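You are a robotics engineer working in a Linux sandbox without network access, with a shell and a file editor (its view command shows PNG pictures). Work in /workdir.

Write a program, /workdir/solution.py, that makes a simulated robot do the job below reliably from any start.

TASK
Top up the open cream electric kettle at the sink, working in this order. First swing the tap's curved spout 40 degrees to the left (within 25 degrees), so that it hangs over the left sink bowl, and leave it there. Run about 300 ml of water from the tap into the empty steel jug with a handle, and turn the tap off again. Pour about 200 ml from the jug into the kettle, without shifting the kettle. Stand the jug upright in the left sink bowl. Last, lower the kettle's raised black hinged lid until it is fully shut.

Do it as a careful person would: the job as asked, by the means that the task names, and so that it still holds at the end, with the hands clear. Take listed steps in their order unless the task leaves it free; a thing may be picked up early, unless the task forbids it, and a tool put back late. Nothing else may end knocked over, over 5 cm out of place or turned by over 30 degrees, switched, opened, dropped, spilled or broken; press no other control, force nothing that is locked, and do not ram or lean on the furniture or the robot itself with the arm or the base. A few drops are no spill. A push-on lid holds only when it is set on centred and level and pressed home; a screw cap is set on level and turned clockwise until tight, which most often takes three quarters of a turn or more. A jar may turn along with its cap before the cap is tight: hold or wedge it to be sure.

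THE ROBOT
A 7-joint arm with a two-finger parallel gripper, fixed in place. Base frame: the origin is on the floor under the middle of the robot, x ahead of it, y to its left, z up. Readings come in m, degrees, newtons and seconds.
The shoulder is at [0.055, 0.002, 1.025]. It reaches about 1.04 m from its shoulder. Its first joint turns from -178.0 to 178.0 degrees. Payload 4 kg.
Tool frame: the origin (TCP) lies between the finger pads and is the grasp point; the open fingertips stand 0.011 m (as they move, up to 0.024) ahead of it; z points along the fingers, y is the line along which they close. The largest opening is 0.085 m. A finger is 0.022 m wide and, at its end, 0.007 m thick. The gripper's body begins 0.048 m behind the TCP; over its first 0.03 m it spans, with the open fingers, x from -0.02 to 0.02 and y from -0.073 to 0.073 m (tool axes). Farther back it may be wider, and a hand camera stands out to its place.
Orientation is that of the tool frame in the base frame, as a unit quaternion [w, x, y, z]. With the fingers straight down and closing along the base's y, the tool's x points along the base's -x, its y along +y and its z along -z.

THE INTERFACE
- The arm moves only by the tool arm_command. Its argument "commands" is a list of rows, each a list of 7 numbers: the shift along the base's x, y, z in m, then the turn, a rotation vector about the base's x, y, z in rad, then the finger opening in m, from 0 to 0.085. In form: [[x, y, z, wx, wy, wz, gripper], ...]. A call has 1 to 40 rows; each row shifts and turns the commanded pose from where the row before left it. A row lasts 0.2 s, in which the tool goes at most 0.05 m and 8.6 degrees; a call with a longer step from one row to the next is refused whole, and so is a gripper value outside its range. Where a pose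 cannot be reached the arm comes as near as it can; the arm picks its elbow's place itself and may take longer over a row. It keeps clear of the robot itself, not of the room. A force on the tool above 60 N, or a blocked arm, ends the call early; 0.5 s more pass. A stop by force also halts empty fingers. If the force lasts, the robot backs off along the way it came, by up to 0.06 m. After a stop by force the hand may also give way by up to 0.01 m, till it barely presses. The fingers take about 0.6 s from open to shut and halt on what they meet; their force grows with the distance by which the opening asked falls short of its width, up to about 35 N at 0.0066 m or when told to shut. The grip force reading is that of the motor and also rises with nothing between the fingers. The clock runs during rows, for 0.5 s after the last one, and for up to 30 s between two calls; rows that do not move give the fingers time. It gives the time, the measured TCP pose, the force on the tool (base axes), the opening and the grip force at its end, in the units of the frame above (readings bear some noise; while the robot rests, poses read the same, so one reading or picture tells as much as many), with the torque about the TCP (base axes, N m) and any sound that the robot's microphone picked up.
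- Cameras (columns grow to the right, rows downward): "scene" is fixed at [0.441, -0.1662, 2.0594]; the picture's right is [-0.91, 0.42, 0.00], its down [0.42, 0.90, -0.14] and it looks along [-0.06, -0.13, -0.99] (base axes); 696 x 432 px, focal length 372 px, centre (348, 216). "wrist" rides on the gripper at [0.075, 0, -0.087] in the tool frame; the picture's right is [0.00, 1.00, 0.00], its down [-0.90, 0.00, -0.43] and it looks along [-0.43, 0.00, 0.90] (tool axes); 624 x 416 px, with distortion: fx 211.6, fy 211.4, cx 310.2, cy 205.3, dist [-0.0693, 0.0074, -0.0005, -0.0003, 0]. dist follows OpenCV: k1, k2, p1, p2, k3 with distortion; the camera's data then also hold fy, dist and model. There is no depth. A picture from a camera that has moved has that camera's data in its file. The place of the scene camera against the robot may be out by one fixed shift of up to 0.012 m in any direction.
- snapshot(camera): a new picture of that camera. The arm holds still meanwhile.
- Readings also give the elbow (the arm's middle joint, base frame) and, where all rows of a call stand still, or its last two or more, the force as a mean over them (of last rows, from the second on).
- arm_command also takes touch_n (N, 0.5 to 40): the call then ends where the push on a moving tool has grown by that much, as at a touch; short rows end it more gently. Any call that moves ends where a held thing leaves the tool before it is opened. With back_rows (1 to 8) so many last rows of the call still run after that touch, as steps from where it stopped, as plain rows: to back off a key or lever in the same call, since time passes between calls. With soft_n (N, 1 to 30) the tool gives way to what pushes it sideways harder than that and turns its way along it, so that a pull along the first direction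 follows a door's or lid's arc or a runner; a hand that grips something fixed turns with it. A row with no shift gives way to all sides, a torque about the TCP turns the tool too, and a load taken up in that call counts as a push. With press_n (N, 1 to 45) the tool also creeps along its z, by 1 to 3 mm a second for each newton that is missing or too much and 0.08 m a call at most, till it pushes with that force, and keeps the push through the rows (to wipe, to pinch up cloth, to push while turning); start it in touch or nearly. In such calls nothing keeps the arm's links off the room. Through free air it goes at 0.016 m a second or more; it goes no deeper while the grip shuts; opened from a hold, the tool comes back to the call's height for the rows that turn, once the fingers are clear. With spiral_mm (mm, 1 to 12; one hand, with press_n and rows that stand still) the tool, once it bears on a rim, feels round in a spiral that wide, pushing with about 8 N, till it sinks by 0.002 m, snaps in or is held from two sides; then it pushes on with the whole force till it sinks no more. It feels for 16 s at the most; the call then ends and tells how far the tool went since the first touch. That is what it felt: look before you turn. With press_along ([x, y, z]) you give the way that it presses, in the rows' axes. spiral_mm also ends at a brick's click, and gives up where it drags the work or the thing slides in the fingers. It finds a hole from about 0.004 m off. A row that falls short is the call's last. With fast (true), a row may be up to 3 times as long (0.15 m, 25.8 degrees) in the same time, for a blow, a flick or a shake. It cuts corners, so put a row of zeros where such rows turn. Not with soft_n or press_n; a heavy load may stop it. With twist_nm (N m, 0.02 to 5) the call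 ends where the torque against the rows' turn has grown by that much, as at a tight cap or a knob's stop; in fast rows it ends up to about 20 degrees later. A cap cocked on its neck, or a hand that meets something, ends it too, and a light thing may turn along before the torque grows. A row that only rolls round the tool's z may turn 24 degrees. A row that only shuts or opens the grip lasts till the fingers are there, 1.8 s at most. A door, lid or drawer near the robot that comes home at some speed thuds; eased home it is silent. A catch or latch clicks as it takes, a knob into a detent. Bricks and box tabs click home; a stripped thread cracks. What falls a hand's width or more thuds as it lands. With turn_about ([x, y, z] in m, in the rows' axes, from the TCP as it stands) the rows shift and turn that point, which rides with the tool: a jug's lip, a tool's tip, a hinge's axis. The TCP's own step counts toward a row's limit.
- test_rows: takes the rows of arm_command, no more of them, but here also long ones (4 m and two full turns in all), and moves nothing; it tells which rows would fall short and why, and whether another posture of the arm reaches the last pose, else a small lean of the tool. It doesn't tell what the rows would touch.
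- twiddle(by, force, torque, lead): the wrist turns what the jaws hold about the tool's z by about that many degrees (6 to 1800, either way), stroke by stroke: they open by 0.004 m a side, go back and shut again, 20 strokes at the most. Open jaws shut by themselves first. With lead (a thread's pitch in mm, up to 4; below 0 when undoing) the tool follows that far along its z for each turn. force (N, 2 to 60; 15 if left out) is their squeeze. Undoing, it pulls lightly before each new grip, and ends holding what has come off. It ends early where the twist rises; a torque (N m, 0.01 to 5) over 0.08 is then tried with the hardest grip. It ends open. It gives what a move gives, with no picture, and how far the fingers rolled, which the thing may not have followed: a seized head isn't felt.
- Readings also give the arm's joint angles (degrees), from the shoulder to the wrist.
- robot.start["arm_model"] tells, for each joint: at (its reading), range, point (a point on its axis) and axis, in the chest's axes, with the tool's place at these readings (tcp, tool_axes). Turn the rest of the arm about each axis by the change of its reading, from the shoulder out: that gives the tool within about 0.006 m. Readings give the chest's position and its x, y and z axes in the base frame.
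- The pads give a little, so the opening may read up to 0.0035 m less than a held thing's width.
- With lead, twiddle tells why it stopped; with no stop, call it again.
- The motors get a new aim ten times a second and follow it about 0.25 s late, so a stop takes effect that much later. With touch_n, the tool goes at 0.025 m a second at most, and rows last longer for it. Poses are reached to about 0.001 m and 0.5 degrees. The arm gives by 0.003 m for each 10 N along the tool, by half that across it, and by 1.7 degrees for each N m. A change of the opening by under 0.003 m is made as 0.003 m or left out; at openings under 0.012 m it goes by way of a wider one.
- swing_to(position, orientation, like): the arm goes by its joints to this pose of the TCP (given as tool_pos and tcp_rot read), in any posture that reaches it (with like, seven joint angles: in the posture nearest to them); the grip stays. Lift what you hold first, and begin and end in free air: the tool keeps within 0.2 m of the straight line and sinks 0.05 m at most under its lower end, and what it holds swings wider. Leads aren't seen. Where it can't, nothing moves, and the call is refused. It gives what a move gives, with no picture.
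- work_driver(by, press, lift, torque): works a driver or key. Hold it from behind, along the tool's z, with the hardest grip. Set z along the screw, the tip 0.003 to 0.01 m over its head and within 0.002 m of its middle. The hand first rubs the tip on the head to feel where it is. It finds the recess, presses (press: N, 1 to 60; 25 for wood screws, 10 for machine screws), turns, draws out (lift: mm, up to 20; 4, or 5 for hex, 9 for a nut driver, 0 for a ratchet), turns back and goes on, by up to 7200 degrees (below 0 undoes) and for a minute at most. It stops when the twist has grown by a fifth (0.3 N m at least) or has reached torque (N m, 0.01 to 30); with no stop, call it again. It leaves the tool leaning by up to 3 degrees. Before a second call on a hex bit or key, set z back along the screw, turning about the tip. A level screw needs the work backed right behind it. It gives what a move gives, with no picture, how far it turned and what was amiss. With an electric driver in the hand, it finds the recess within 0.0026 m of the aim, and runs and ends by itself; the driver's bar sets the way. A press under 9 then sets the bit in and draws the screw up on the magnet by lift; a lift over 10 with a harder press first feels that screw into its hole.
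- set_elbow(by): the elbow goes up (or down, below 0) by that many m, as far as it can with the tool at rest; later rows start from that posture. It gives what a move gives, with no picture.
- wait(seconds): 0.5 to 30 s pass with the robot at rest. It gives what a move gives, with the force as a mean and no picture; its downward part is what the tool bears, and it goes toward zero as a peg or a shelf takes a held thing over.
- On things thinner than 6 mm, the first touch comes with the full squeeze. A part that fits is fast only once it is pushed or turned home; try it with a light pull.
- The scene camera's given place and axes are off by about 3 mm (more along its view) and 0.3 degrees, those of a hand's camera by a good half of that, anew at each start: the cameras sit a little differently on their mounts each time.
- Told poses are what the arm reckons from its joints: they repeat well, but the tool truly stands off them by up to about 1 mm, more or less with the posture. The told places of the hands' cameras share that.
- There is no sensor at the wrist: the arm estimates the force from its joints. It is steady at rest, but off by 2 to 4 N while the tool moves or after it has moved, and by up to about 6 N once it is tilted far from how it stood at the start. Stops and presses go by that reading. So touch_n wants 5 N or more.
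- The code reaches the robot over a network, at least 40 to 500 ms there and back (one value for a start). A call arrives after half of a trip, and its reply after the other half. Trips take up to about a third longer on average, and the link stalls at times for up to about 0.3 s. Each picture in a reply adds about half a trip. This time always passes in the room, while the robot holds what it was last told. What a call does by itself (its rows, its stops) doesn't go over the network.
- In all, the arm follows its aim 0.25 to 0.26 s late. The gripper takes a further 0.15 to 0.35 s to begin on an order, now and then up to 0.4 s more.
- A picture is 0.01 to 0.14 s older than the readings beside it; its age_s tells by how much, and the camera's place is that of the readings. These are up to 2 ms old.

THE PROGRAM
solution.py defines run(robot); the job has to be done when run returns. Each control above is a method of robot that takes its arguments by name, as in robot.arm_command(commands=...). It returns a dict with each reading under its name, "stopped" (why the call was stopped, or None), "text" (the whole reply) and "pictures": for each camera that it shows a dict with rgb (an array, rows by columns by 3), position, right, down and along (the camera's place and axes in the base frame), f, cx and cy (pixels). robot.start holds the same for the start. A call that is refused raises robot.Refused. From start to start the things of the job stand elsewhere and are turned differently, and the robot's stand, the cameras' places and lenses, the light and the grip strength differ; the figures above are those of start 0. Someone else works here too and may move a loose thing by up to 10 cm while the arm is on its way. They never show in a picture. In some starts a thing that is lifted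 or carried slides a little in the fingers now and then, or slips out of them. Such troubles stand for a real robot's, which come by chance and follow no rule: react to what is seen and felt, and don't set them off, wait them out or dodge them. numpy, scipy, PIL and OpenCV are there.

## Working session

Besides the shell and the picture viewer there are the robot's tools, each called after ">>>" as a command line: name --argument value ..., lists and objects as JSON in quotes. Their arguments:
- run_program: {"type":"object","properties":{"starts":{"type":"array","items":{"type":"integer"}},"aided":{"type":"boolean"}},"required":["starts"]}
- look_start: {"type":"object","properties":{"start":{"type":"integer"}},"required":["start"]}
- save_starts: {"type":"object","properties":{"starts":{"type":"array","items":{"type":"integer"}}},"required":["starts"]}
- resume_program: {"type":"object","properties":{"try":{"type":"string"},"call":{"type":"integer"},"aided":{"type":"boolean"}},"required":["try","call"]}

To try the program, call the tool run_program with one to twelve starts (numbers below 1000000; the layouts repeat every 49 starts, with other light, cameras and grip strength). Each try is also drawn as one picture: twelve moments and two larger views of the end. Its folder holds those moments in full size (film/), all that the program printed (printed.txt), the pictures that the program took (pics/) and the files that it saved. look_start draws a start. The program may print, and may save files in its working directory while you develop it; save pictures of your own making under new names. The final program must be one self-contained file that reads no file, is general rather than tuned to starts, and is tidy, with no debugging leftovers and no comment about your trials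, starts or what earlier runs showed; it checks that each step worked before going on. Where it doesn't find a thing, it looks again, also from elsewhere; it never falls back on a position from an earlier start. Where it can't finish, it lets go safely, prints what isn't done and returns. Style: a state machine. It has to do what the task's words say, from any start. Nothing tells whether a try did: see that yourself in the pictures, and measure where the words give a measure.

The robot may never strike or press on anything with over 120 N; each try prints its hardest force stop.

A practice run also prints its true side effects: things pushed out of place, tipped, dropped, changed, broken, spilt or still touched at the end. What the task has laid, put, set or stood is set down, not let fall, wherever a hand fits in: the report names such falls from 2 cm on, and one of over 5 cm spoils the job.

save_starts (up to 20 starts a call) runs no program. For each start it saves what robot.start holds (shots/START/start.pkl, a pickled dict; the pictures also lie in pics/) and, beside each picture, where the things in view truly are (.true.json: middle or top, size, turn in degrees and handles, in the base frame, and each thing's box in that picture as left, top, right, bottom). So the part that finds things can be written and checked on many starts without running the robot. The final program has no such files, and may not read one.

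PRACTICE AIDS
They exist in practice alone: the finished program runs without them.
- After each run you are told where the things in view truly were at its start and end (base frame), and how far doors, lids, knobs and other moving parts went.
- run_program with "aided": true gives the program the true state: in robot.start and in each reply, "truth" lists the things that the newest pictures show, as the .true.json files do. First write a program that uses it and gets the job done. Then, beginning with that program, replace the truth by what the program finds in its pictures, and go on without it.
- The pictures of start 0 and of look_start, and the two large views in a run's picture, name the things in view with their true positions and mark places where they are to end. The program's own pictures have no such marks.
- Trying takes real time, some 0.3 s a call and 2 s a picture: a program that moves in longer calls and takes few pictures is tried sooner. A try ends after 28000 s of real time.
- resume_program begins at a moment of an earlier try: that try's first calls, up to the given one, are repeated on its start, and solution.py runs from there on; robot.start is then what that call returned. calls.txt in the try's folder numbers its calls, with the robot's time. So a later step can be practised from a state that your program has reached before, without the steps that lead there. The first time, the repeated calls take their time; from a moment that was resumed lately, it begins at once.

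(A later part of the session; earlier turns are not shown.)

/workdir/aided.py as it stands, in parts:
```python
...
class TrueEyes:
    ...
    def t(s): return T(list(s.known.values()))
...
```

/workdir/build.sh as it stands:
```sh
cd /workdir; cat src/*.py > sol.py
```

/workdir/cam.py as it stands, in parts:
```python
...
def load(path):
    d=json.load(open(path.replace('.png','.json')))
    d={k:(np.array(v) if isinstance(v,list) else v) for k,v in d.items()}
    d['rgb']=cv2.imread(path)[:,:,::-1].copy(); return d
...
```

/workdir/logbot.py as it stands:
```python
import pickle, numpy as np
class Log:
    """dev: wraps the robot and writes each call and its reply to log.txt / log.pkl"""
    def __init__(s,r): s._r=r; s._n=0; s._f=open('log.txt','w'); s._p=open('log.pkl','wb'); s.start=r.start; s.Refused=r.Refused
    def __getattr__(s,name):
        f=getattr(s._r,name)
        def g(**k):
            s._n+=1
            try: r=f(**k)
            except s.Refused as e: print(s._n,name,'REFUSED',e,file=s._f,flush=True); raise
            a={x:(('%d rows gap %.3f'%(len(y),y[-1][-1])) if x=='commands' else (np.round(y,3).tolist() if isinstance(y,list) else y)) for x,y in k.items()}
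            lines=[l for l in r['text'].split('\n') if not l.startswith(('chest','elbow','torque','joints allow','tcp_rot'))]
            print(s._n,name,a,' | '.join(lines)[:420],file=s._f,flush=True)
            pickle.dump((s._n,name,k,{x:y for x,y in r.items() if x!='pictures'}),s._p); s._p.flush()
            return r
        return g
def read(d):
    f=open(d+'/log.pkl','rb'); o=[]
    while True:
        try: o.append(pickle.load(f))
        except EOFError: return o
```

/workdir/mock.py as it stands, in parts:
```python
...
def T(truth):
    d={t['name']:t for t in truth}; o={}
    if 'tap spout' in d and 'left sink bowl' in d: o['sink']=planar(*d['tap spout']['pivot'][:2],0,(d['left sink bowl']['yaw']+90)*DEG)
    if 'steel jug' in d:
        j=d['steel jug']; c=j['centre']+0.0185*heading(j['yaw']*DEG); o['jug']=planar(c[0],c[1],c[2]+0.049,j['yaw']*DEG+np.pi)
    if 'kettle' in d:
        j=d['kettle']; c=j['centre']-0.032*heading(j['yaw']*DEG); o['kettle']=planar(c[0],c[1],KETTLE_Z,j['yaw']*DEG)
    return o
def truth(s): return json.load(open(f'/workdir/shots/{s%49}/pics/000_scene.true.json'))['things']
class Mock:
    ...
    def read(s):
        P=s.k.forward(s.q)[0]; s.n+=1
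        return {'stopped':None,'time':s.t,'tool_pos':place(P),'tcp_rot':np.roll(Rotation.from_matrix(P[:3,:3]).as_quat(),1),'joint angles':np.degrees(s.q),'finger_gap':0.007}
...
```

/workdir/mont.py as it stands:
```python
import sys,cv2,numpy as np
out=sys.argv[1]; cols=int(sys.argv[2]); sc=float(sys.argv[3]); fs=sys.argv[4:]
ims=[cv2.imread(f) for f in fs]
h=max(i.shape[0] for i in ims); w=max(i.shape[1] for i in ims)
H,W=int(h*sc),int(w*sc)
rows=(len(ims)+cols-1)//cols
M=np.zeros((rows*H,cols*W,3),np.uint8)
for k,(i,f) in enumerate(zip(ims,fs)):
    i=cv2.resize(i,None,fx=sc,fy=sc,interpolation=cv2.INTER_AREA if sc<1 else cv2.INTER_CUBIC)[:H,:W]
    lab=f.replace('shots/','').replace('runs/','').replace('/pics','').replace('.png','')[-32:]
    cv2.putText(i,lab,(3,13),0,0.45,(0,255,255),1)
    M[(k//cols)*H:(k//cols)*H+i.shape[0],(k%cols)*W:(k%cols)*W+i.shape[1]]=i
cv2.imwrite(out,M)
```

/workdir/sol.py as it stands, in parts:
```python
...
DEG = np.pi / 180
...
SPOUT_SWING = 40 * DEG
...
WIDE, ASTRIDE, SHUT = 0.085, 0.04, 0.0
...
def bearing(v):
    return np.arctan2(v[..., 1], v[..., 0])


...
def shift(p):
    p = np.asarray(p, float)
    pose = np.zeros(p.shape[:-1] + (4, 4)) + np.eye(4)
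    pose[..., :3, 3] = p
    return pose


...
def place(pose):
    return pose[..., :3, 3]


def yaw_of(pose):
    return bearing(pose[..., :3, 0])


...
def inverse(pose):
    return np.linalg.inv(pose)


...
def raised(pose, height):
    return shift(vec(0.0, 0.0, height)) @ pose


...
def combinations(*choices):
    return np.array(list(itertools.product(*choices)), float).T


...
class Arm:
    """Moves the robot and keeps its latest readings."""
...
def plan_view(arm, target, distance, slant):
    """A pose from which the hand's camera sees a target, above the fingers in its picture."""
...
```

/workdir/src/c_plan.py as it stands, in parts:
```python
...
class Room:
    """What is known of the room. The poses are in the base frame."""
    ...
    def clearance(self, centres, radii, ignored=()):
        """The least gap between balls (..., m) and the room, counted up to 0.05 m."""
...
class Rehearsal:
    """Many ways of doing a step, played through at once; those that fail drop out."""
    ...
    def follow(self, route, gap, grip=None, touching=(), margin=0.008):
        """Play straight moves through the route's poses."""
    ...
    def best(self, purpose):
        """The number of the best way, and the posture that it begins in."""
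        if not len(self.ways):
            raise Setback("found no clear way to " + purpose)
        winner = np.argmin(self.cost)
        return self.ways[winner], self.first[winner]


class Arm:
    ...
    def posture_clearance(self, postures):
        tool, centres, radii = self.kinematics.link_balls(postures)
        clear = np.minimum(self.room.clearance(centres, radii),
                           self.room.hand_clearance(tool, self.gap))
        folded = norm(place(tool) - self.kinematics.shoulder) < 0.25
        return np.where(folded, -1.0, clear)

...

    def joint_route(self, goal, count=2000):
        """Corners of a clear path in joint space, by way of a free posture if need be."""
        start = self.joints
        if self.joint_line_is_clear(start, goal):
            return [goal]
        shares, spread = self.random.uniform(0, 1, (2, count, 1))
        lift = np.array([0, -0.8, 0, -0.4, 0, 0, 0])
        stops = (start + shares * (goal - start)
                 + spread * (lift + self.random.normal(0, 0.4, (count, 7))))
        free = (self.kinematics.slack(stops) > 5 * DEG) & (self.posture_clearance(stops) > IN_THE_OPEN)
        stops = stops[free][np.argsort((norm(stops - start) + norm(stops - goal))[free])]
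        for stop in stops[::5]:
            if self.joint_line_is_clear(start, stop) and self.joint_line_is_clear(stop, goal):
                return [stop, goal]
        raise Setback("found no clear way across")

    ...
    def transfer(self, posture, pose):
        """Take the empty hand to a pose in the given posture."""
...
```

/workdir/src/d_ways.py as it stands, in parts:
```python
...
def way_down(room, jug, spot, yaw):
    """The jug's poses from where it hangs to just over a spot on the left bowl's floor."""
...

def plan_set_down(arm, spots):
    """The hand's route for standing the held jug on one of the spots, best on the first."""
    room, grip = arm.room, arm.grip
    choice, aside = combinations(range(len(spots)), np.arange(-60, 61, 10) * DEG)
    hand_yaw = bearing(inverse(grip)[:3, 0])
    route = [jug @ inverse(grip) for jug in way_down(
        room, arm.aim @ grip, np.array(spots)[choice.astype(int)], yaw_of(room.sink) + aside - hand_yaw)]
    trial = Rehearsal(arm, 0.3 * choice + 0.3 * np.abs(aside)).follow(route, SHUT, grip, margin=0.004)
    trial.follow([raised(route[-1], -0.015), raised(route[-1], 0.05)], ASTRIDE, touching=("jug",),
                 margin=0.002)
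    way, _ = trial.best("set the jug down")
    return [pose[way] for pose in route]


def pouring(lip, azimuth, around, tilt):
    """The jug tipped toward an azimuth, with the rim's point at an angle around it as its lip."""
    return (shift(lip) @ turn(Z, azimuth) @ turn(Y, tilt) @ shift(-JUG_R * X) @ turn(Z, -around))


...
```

```bash
cd /workdir; ls runs/011_start0/pics/*.png | tr '\n' ' '; tail -42 runs/011_start0/log.txt | cut -c1-260; python3 mont.py v/m.png 4 0.7 $(ls runs/011_start0/pics/*.png | tail -16)
```

```text
runs/011_start0/pics/000_scene.png runs/011_start0/pics/000_wrist.png runs/011_start0/pics/004_wrist.png runs/011_start0/pics/007_wrist.png runs/011_start0/pics/022_wrist.png runs/011_start0/pics/026_wrist.png runs/011_start0/pics/031_wrist.png runs/011_start0/pics/034_wrist.png runs/011_start0/pics/043_wrist.png runs/011_start0/pics/064_wrist.png runs/011_start0/pics/085_wrist.png runs/011_start0/pics/089_wrist.png runs/011_start0/pics/097_wrist.png runs/011_start0/pics/102_wrist.png runs/011_start0/pics/105_wrist.png runs/011_start0/pics/106_scene.png runs/011_start0/pics/108_wrist.png runs/011_start0/pics/109_scene.png runs/011_start0/pics/111_wrist.png runs/011_start0/pics/112_scene.png runs/011_start0/pics/114_wrist.png runs/011_start0/pics/116_wrist.png runs/011_start0/pics/118_wrist.png runs/011_start0/pics/121_wrist.png runs/011_start0/pics/123_wrist.png runs/011_start0/pics/125_wrist.png runs/011_start0/pics/126_scene.png runs/011_start0/pics/129_wrist.png runs/011_start0/pics/132_wrist.png 65 arm_command {'commands': '9 rows gap 0.085'} time: 158.1 | tool_pos: [0.4497, -0.3222, 1.065] | force: [-1.1, -1.1, 0.9] | finger_gap: 0.0853 | gripper_force: 0.1 | joint angles: [-42.9, 4.6, -4.6, 110.6, 4.8, 27.4, -6.8]
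66 swing_to {'position': [0.153, -0.587, 1.025], 'orientation': [0.154, 0.741, -0.628, 0.181], 'like': [-81.469, 22.144, -0.197, 89.368, -0.403, 40.991, 0.962]} time: 160.7 | tool_pos: [0.1527, -0.5868, 1.0249] | force: [0.8, -0.4, 3.0] | finger_gap: 0.0853 | 
67 snapshot {'camera': 'wrist'} taken
68 arm_command {'commands': '3 rows gap 0.040'} time: 163.7 | tool_pos: [0.1527, -0.5868, 1.0251] | force: [0.8, -0.5, 3.0] | mean force: [0.75, -0.42, 2.98] | finger_gap: 0.0397 | gripper_force: 0.1 | joint angles: [-79.9, 22.2, 2.1, 89.0, -2.0, 41.5, 2.4]
69 arm_command {'commands': '4 rows gap 0.040'} time: 165.4 | tool_pos: [0.1698, -0.5805, 1.076] | force: [0.0, -0.5, 2.5] | finger_gap: 0.0397 | gripper_force: 0.0 | joint angles: [-76.9, 19.7, 3.1, 83.1, -0.8, 50.0, -0.5]
70 swing_to {'position': [0.476, -0.584, 1.369], 'orientation': [0.247, 0.61, -0.416, 0.628], 'like': [-55.439, 13.382, -2.183, 83.464, -54.66, -3.016, 42.078]} time: 169.8 | tool_pos: [0.4759, -0.5839, 1.3695] | force: [0.0, -1.1, 0.4] | finger_gap: 0.0397 | 
71 swing_to {'position': [0.428, -0.461, 1.35], 'orientation': [-0.323, -0.531, 0.6, -0.503], 'like': [-33.978, 7.063, -7.466, 83.829, -108.52, -56.033, 84.657]} time: 173.2 | tool_pos: [0.428, -0.4609, 1.3507] | force: [0.0, -1.4, 1.8] | finger_gap: 0.0397 | 
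72 swing_to {'position': [0.518, -0.306, 1.134], 'orientation': [0.255, 0.711, -0.573, 0.317], 'like': [-21.389, 16.636, -13.53, 90.027, -125.305, -64.855, 90.475]} time: 175.0 | tool_pos: [0.5176, -0.3049, 1.1338] | force: [-0.5, -1.9, 1.7] | finger_gap: 0.03
73 arm_command {'commands': '12 rows gap 0.040'} time: 178.0 | tool_pos: [0.4961, -0.4497, 0.7988] | force: [0.3, -1.4, 1.8] | finger_gap: 0.0397 | gripper_force: 0.1 | joint angles: [-29.4, 50.1, 1.4, 106.4, -70.7, -34.5, 29.9]
74 snapshot {'camera': 'wrist'} taken
75 arm_command {'commands': '17 rows gap 0.040', 'touch_n': 8} time: 182.2 | tool_pos: [0.4968, -0.45, 0.7296] | force: [0.5, 0.0, 3.7] | finger_gap: 0.0397 | gripper_force: 0.4 | joint angles: [-30.6, 59.4, -0.5, 104.6, -61.5, -38.8, 19.2]
76 arm_command {'commands': '3 rows gap 0.000'} time: 184.0 | tool_pos: [0.4978, -0.4502, 0.7307] | force: [1.5, -1.2, 4.6] | mean force: [1.42, -0.83, 4.49] | finger_gap: 0.0127 | gripper_force: 34.5 | joint angles: [-31.2, 59.0, -0.8, 104.6, -61.2, -38.1, 18
77 arm_command {'commands': '6 rows gap 0.000'} time: 185.8 | tool_pos: [0.4962, -0.4499, 0.7683] | force: [0.3, -1.3, -4.4] | finger_gap: 0.0084 | gripper_force: 34.5 | joint angles: [-29.4, 54.2, 1.2, 105.9, -66.2, -36.2, 24.4]
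78 snapshot {'camera': 'wrist'} taken
79 arm_command {'commands': '21 rows gap 0.000'} time: 191.8 | tool_pos: [0.3837, -0.3279, 1.0671] | force: [-0.8, -1.4, -4.5] | finger_gap: 0.0081 | gripper_force: 35.1 | joint angles: [-24.9, 3.8, -3.6, 118.3, -120.2, -44.9, 83.4]
80 snapshot {'camera': 'wrist'} taken
81 snapshot {'camera': 'scene'} taken
82 arm_command {'commands': '13 rows gap 0.000'} time: 195.4 | tool_pos: [0.1934, -0.4374, 1.0668] | force: [0.1, -1.4, -4.5] | finger_gap: 0.0081 | gripper_force: 34.6 | joint angles: [-38.6, 2.9, 10.9, 119.6, -120.6, -43.8, 83.6]
83 snapshot {'camera': 'wrist'} taken
84 snapshot {'camera': 'scene'} taken
85 arm_command {'commands': '16 rows gap 0.000'} time: 199.5 | tool_pos: [0.0784, -0.5747, 1.0145] | force: [0.4, 0.1, -5.2] | finger_gap: 0.0067 | gripper_force: 34.3 | joint angles: [-51.4, 39.7, 18.2, 82.3, -131.9, -69.2, 103.2]
86 snapshot {'camera': 'wrist'} taken
87 snapshot {'camera': 'scene'} taken
88 arm_command {'commands': '9 rows gap 0.000'} time: 202.3 | tool_pos: [0.0861, -0.5798, 0.988] | force: [-0.4, -0.9, -5.0] | finger_gap: 0.0067 | gripper_force: 34.8 | joint angles: [-50.8, 47.4, 18.0, 77.1, -131.0, -74.9, 107.3]
89 snapshot {'camera': 'wrist'} taken
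90 arm_command {'commands': '13 rows gap 0.000'} time: 205.7 | tool_pos: [0.0924, -0.5857, 0.9871] | force: [-0.5, -1.5, -6.0] | finger_gap: 0.0067 | gripper_force: 34.5 | joint angles: [-50.5, 52.1, 18.0, 71.3, -130.4, -80.8, 113.1]
91 snapshot {'camera': 'wrist'} taken
92 arm_command {'commands': '13 rows gap 0.000'} time: 209.2 | tool_pos: [0.1003, -0.5918, 0.9863] | force: [0.0, -0.8, -6.1] | finger_gap: 0.0067 | gripper_force: 34.4 | joint angles: [-50.4, 56.9, 18.1, 65.2, -129.4, -86.5, 119.2]
93 snapshot {'camera': 'wrist'} taken
94 arm_command {'commands': '13 rows gap 0.000'} time: 212.6 | tool_pos: [0.1084, -0.5984, 0.9866] | force: [-0.4, -1.7, -5.2] | finger_gap: 0.0067 | gripper_force: 33.9 | joint angles: [-50.2, 61.8, 18.6, 59.1, -127.8, -91.9, 125.3]
95 snapshot {'camera': 'wrist'} taken
96 arm_command {'commands': '13 rows gap 0.000'} time: 216.0 | tool_pos: [0.1183, -0.6068, 0.9867] | force: [-0.4, -1.0, -4.8] | finger_gap: 0.0067 | gripper_force: 35.0 | joint angles: [-50.2, 67.2, 19.3, 52.1, -125.6, -97.2, 132.5]
97 snapshot {'camera': 'wrist'} taken
98 wait {'seconds': 2.0} time: 218.8 | tool_pos: [0.1182, -0.6068, 0.9868] | force: [-0.5, -0.9, -4.5] | mean force: [-0.55, -1.04, -4.62] | finger_gap: 0.0067 | gripper_force: 35.1 | joint angles: [-50.2, 67.1, 19.3, 52.2, -125.7, -97.2, 132.5]
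99 snapshot {'camera': 'wrist'} taken
100 snapshot {'camera': 'scene'} taken
101 arm_command {'commands': '13 rows gap 0.000'} time: 222.3 | tool_pos: [0.0857, -0.5807, 0.9878] | force: [0.7, -0.7, -4.2] | finger_gap: 0.0067 | gripper_force: 34.8 | joint angles: [-51.7, 47.5, 16.3, 76.7, -130.1, -75.8, 106.8]
102 wait {'seconds': 1.0} time: 223.9 | tool_pos: [0.0857, -0.5806, 0.987] | force: [0.5, -0.8, -4.0] | mean force: [0.54, -0.75, -4.01] | finger_gap: 0.0067 | gripper_force: 34.6 | joint angles: [-51.7, 47.6, 16.3, 76.7, -130.0, -75.8, 106.7]
103 snapshot {'camera': 'wrist'} taken
104 arm_command {'commands': '15 rows gap 0.000'} time: 227.7 | tool_pos: [0.1937, -0.4367, 1.0669] | force: [-0.2, -0.6, -3.3] | finger_gap: 0.0067 | gripper_force: 34.6 | joint angles: [-40.9, 3.2, 7.9, 119.4, -120.0, -44.7, 82.4]
105 wait {'seconds': 1.0} time: 229.3 | tool_pos: [0.1934, -0.4371, 1.0666] | force: [-0.2, -0.8, -3.3] | mean force: [-0.17, -0.79, -3.35] | finger_gap: 0.0067 | gripper_force: 34.9 | joint angles: [-40.9, 3.3, 7.9, 119.4, -120.0, -44.8, 82.4]
106 snapshot {'camera': 'wrist'} taken
```

View /workdir/v/m.png

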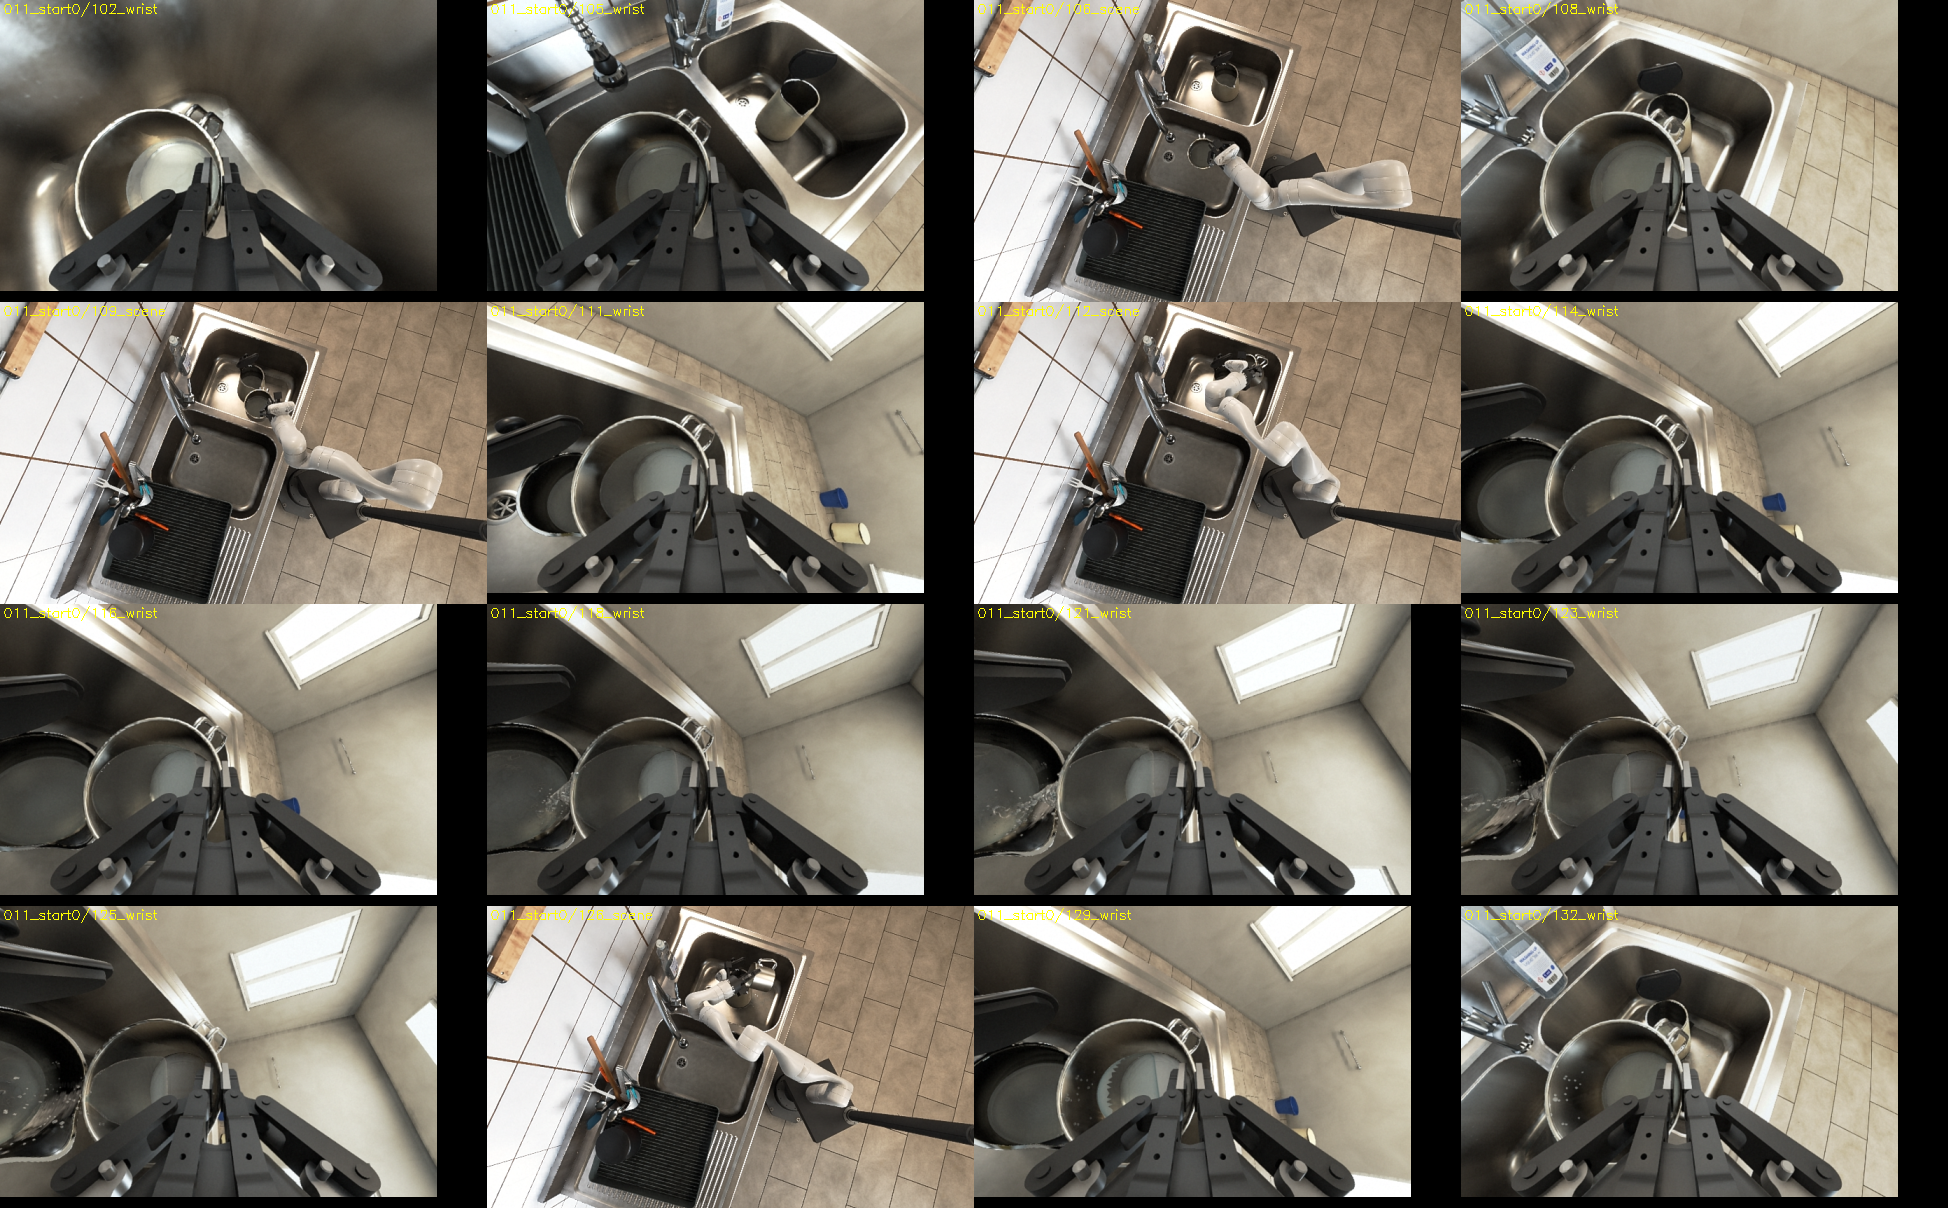

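```bash
cd /workdir && python3 - <<'E'
import cv2,numpy as np
o=[]
for n in (114,118,121,123,125,129):
    im=cv2.imread(f'runs/011_start0/pics/{n}_wrist.png')[90:416,0:390]
    im=(255*(im/255.)**0.6).astype(np.uint8)
    o.append(cv2.resize(im,None,fx=1.6,fy=1.6,interpolation=cv2.INTER_CUBIC))
cv2.imwrite('v/m.png',np.vstack([np.hstack(o[:3]),np.hstack(o[3:])]))
E
```

```text
(no output)
```

View /workdir/v/m.png

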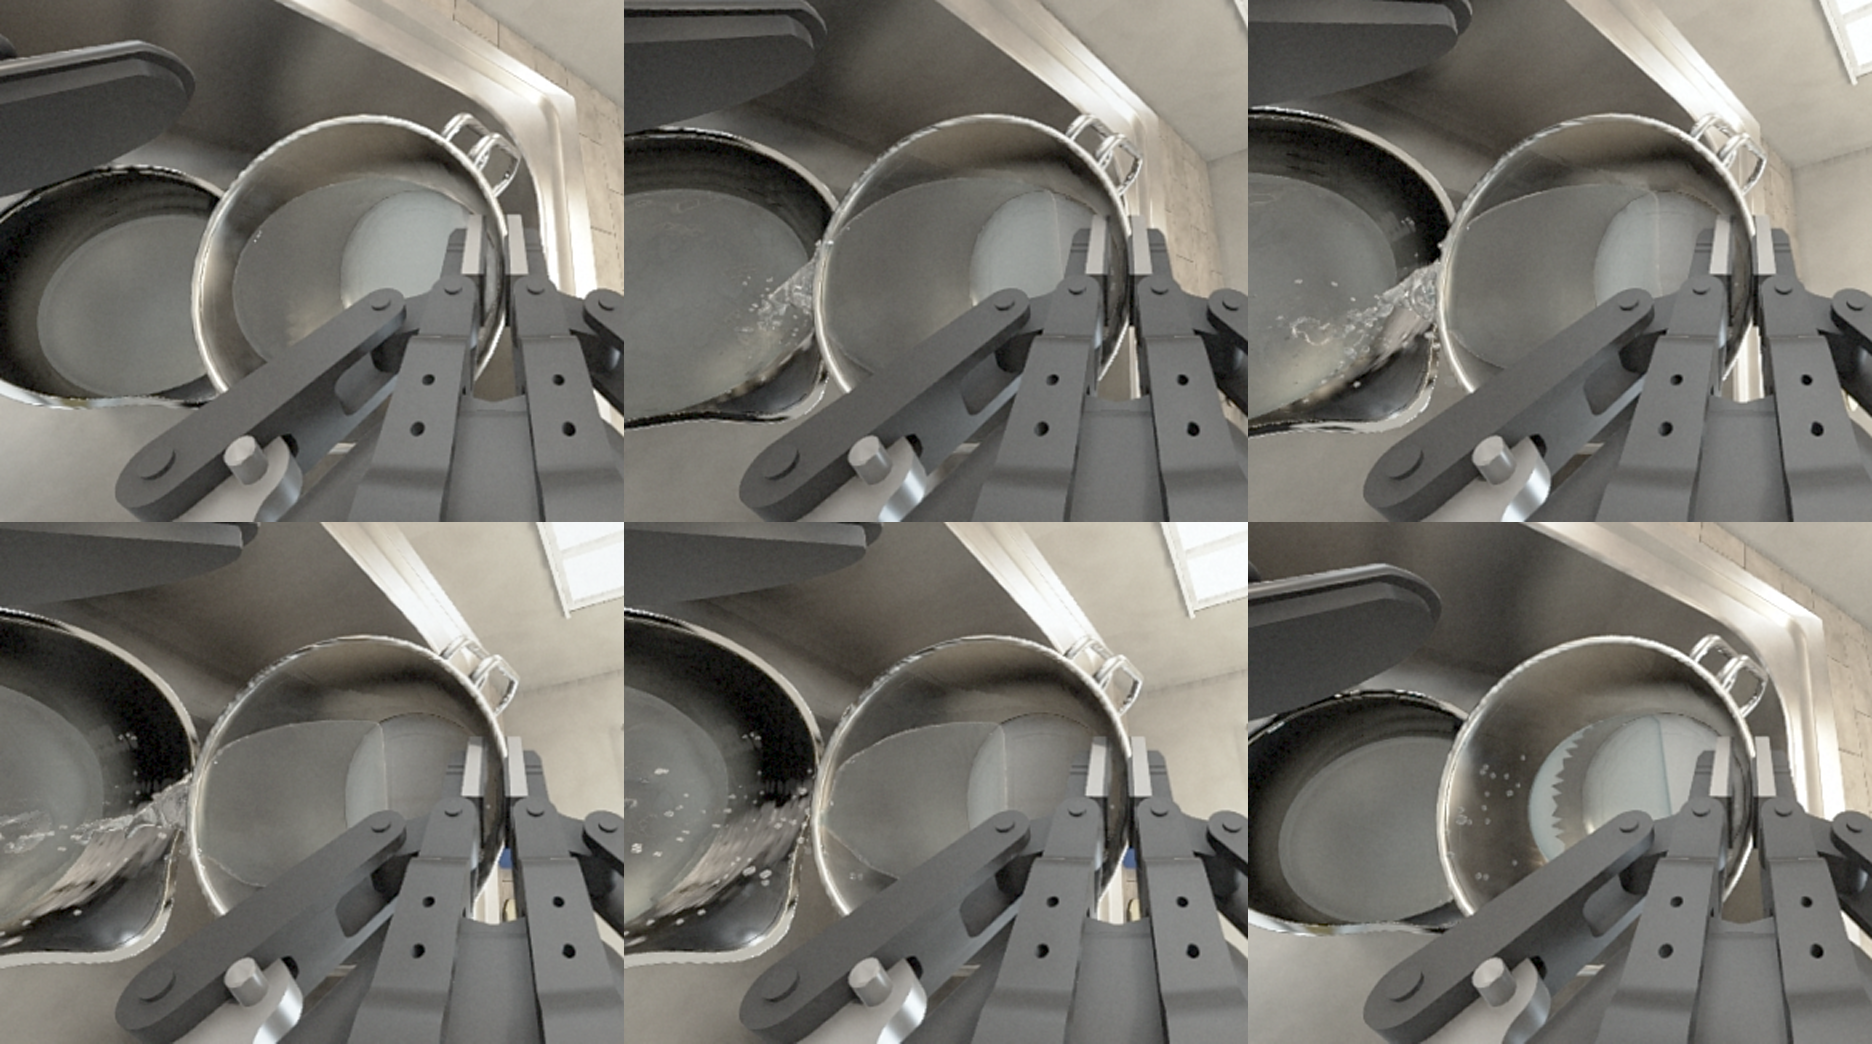

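```bash
cd /workdir && export OMP_NUM_THREADS=1 OPENBLAS_NUM_THREADS=1; cat > t3.py <<'E'
from mock import *
for k in range(49):
    m=Mock(k); room=Room(); t=T(truth(k)); room.sink=t['sink']; m.arm=arm=Arm(m,room)
    q,p=plan_view(arm,place(room.sink@shift([-0.24,0.2,0.86])),0.36,5*DEG)
    t0=time.time(); c=arm.posture_clearance(np.linspace(arm.joints,q,16)); q0=arm.joints
    try: arm.transfer(q,p); continue
    except Setback as e: r=e
    print(k,(q0/DEG).round(),(q/DEG).round(),place(inverse(room.sink)@arm.tool),(c*1000).round().astype(int),'%.3f'%(time.time()-t0),r)
E
python3 t3.py
```

```text
1 [-112.  -30.  -70.   90.  -28.  100. -140.] [-38.   1.   0.  98.  -0.  58.   1.] [-0.522  0.366  1.129] [50 50 45 27 12  2 -2  1  8 20 34 48 50 50 50 50] 0.747 found no clear way across
7 [-109.  -30.  -69.   90.  -29.  100. -143.] [-39.  14.   0.  82.  -0.  61.   1.] [-0.637  0.379  1.129] [50 50 33 18 10 11 19 35 50 50 50 50 50 50 50 50] 0.774 found no clear way across
10 [-102.  -24.  -74.   90.  -24.   97. -153.] [-34.   9.   0.  90.  -0.  59.   1.] [-0.6    0.338  1.129] [41 25 13  7  6 12 22 35 49 50 50 50 50 50 50 50] 0.550 found no clear way across
13 [-111.  -30.  -69.   90.  -29.  100. -141.] [-39.   8.   0.  91.  -0.  59.   1.] [-0.582  0.374  1.129] [50 50 40 22 10  5  7 16 29 46 50 50 50 50 50 50] 0.763 found no clear way across
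16 [-110.  -31.  -69.   90.  -29.  101. -141.] [-38.   1.   0.  98.  -0.  58.   1.] [-0.533  0.376  1.129] [50 50 40 22  7 -3 -6 -4  5 17 32 47 50 50 50 50] 0.659 found no clear way across
22 [-112.  -27.  -72.   90.  -26.   98. -142.] [-44.   0.   0.  99.  -0.  58.   1.] [-0.517  0.41   1.129] [50 50 42 28 16  9  6  9 16 26 38 49 50 50 50 50] 0.791 found no clear way across
26 [-104.  -24.  -74.   90.  -23.   96. -151.] [-39.   8.   0.  91.  -0.  59.   1.] [-0.591  0.381  1.129] [46 31 19 12 11 14 22 34 47 50 50 50 50 50 50 50] 0.590 found no clear way across
29 [-110.  -31.  -69.   90.  -29.  101. -142.] [-38.   1.   0.  98.  -0.  58.   1.] [-0.535  0.378  1.129] [50 50 40 21  7 -3 -7 -4  4 17 31 47 50 50 50 50] 0.671 found no clear way across
41 [-109.  -28.  -71.   90.  -27.   99. -144.] [-38.   1.   0.  98.  -0.  58.   1.] [-0.531  0.374  1.129] [50 50 33 17  6 -1 -2  3 12 24 38 50 50 50 50 50] 0.614 found no clear way across
```

```bash
cd /workdir && export OMP_NUM_THREADS=1 OPENBLAS_NUM_THREADS=1; python3 - <<'E'
s=open('src/c_plan.py').read()
s=s.replace('''        shares, spread = self.random.uniform(0, 1, (2, count, 1))
        lift = np.array([0, -0.8, 0, -0.4, 0, 0, 0])
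        stops = (start + shares * (goal - start)
                 + spread * (lift + self.random.normal(0, 0.4, (count, 7))))
''','''        shares, spread, rise = self.random.uniform(0, 1, (3, count, 1))
        shares = shares + spread * self.random.normal(0, 0.4, (count, 7))
        lift = np.array([0, -0.6, 0, -0.6, 0, 0, 0])
        stops = (start + shares * (goal - start)
                 + spread * (rise * lift + self.random.normal(0, 0.25, (count, 7))))
''').replace("def joint_route(self, goal, count=2000)","def joint_route(self, goal, count=4000)")
open('src/c_plan.py','w').write(s)
s=open('src/d_ways.py').read()
a=s.index('def plan_set_down'); b=s.index('def pouring')
s=s[:a]+'''def plan_set_down(arm, spots):
    """The hand's route for standing the held jug on one of the spots, best on the first."""
    room, grip = arm.room, arm.grip
    choice, aside = combinations(range(len(spots)), np.arange(-100, 101, 5) * DEG)
    yaw = yaw_of(room.sink) + aside - bearing(inverse(grip)[:3, 0])
    jugs = way_down(room, arm.aim @ grip, np.array(spots)[choice.astype(int)], yaw)
    route = [jug @ inverse(grip) for jug in jugs]
    trial = Rehearsal(arm, 0.3 * choice + 0.3 * np.abs(aside)).follow(route, SHUT, grip, margin=0.004)
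    trial.follow([raised(route[-1], -0.015), raised(route[-1], 0.05)], ASTRIDE, touching=("jug",),
                 margin=0.002)
    way, _ = trial.best("set the jug down")
    return [pose[way] for pose in route]


'''+s[b:]
open('src/d_ways.py','w').write(s)
E
sh build.sh; python3 t3.py; cat > t4.py <<'E'
from mock import *
import logbot
L=logbot.read('runs/011_start0'); v=pickle.load(open(sorted(__import__('glob').glob('runs/011_start0/view_*.pkl'))[-1],'rb'))
m=Mock(0); room=Room(); room.sink,room.jug,room.kettle=v['sink'],v['jug'],v['kettle']; room.swing=SPOUT_SWING; m.arm=arm=Arm(m,room)
arm.reading=L[-2][3]; arm.aim=arm.tool; arm.grip=v['grip']; arm.gap=0
f=Rehearsal.follow
def g(self,route,*a,**k):
    for r in route: n=len(self.ways); f(self,[r],*a,**k); print(n,'->',len(self.ways),end='; ')
    return self
Rehearsal.follow=g
r=plan_set_down(arm,[(-0.25, 0.21), (-0.22, 0.20), (-0.28, 0.21),(-.24,.25),(-.24,.16),(-.19,.21),(-.19,.26),(-.19,.16)])
print(place(inverse(room.sink)@r[-1]@arm.grip), (bearing(r[-1][:3,0])-yaw_of(room.sink))/DEG)
E
python3 t4.py
```

```text
328 -> 160; 160 -> 120; 120 -> 38; 38 -> 13; 13 -> 2; 2 -> 2; [-0.19   0.16   0.759] -40.0
```

```bash
cd /workdir && export OMP_NUM_THREADS=1 OPENBLAS_NUM_THREADS=1; cat >> t4.py <<'E'
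k0=Rehearsal.keep
def kk(self,good):
    f=sys._getframe(1).f_locals
    if 'errors' in f: print('[err %d clear %d slack %d travel %d]'%((np.max(f['errors'],0)>=.002).sum(),(f['clear']<=f['margin']).sum(),(f['slack']<=3*DEG).sum(),(f['travel'].max(0)>=.45).sum()),end=' ')
    if 'errors' in f:
        cl=self.room.clearance(f['centres'],f['radii'],('jug',)).min(0); print('links',(cl<.004).sum(),end=' ')
    k0(self,good)
Rehearsal.keep=kk
print()
r=plan_set_down(arm,[(-0.25, 0.21), (-0.22, 0.20), (-0.28, 0.21),(-.24,.25),(-.24,.16),(-.19,.21),(-.19,.26),(-.19,.16)])
print(arm.grip, arm.joints/DEG)
E
python3 t4.py
```

```text
328 -> 160; 160 -> 120; 120 -> 38; 38 -> 13; 13 -> 2; 2 -> 2; [-0.19   0.16   0.759] -40.0

[err 0 clear 0 slack 168 travel 88] links 0 328 -> 160; [err 8 clear 32 slack 0 travel 8] links 0 160 -> 120; [err 0 clear 80 slack 3 travel 0] links 67 120 -> 38; [err 0 clear 25 slack 1 travel 0] links 25 38 -> 13; [err 0 clear 11 slack 0 travel 0] links 11 13 -> 2; [err 0 clear 0 slack 0 travel 0] links 0 2 -> 2; [[ 0.61   0.298  0.735  0.009]
 [ 0.454 -0.891 -0.015 -0.052]
 [ 0.65   0.343 -0.678 -0.009]
 [ 0.     0.     0.     1.   ]] [ -40.9    3.3    7.9  119.4 -120.   -44.8   82.4]
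```

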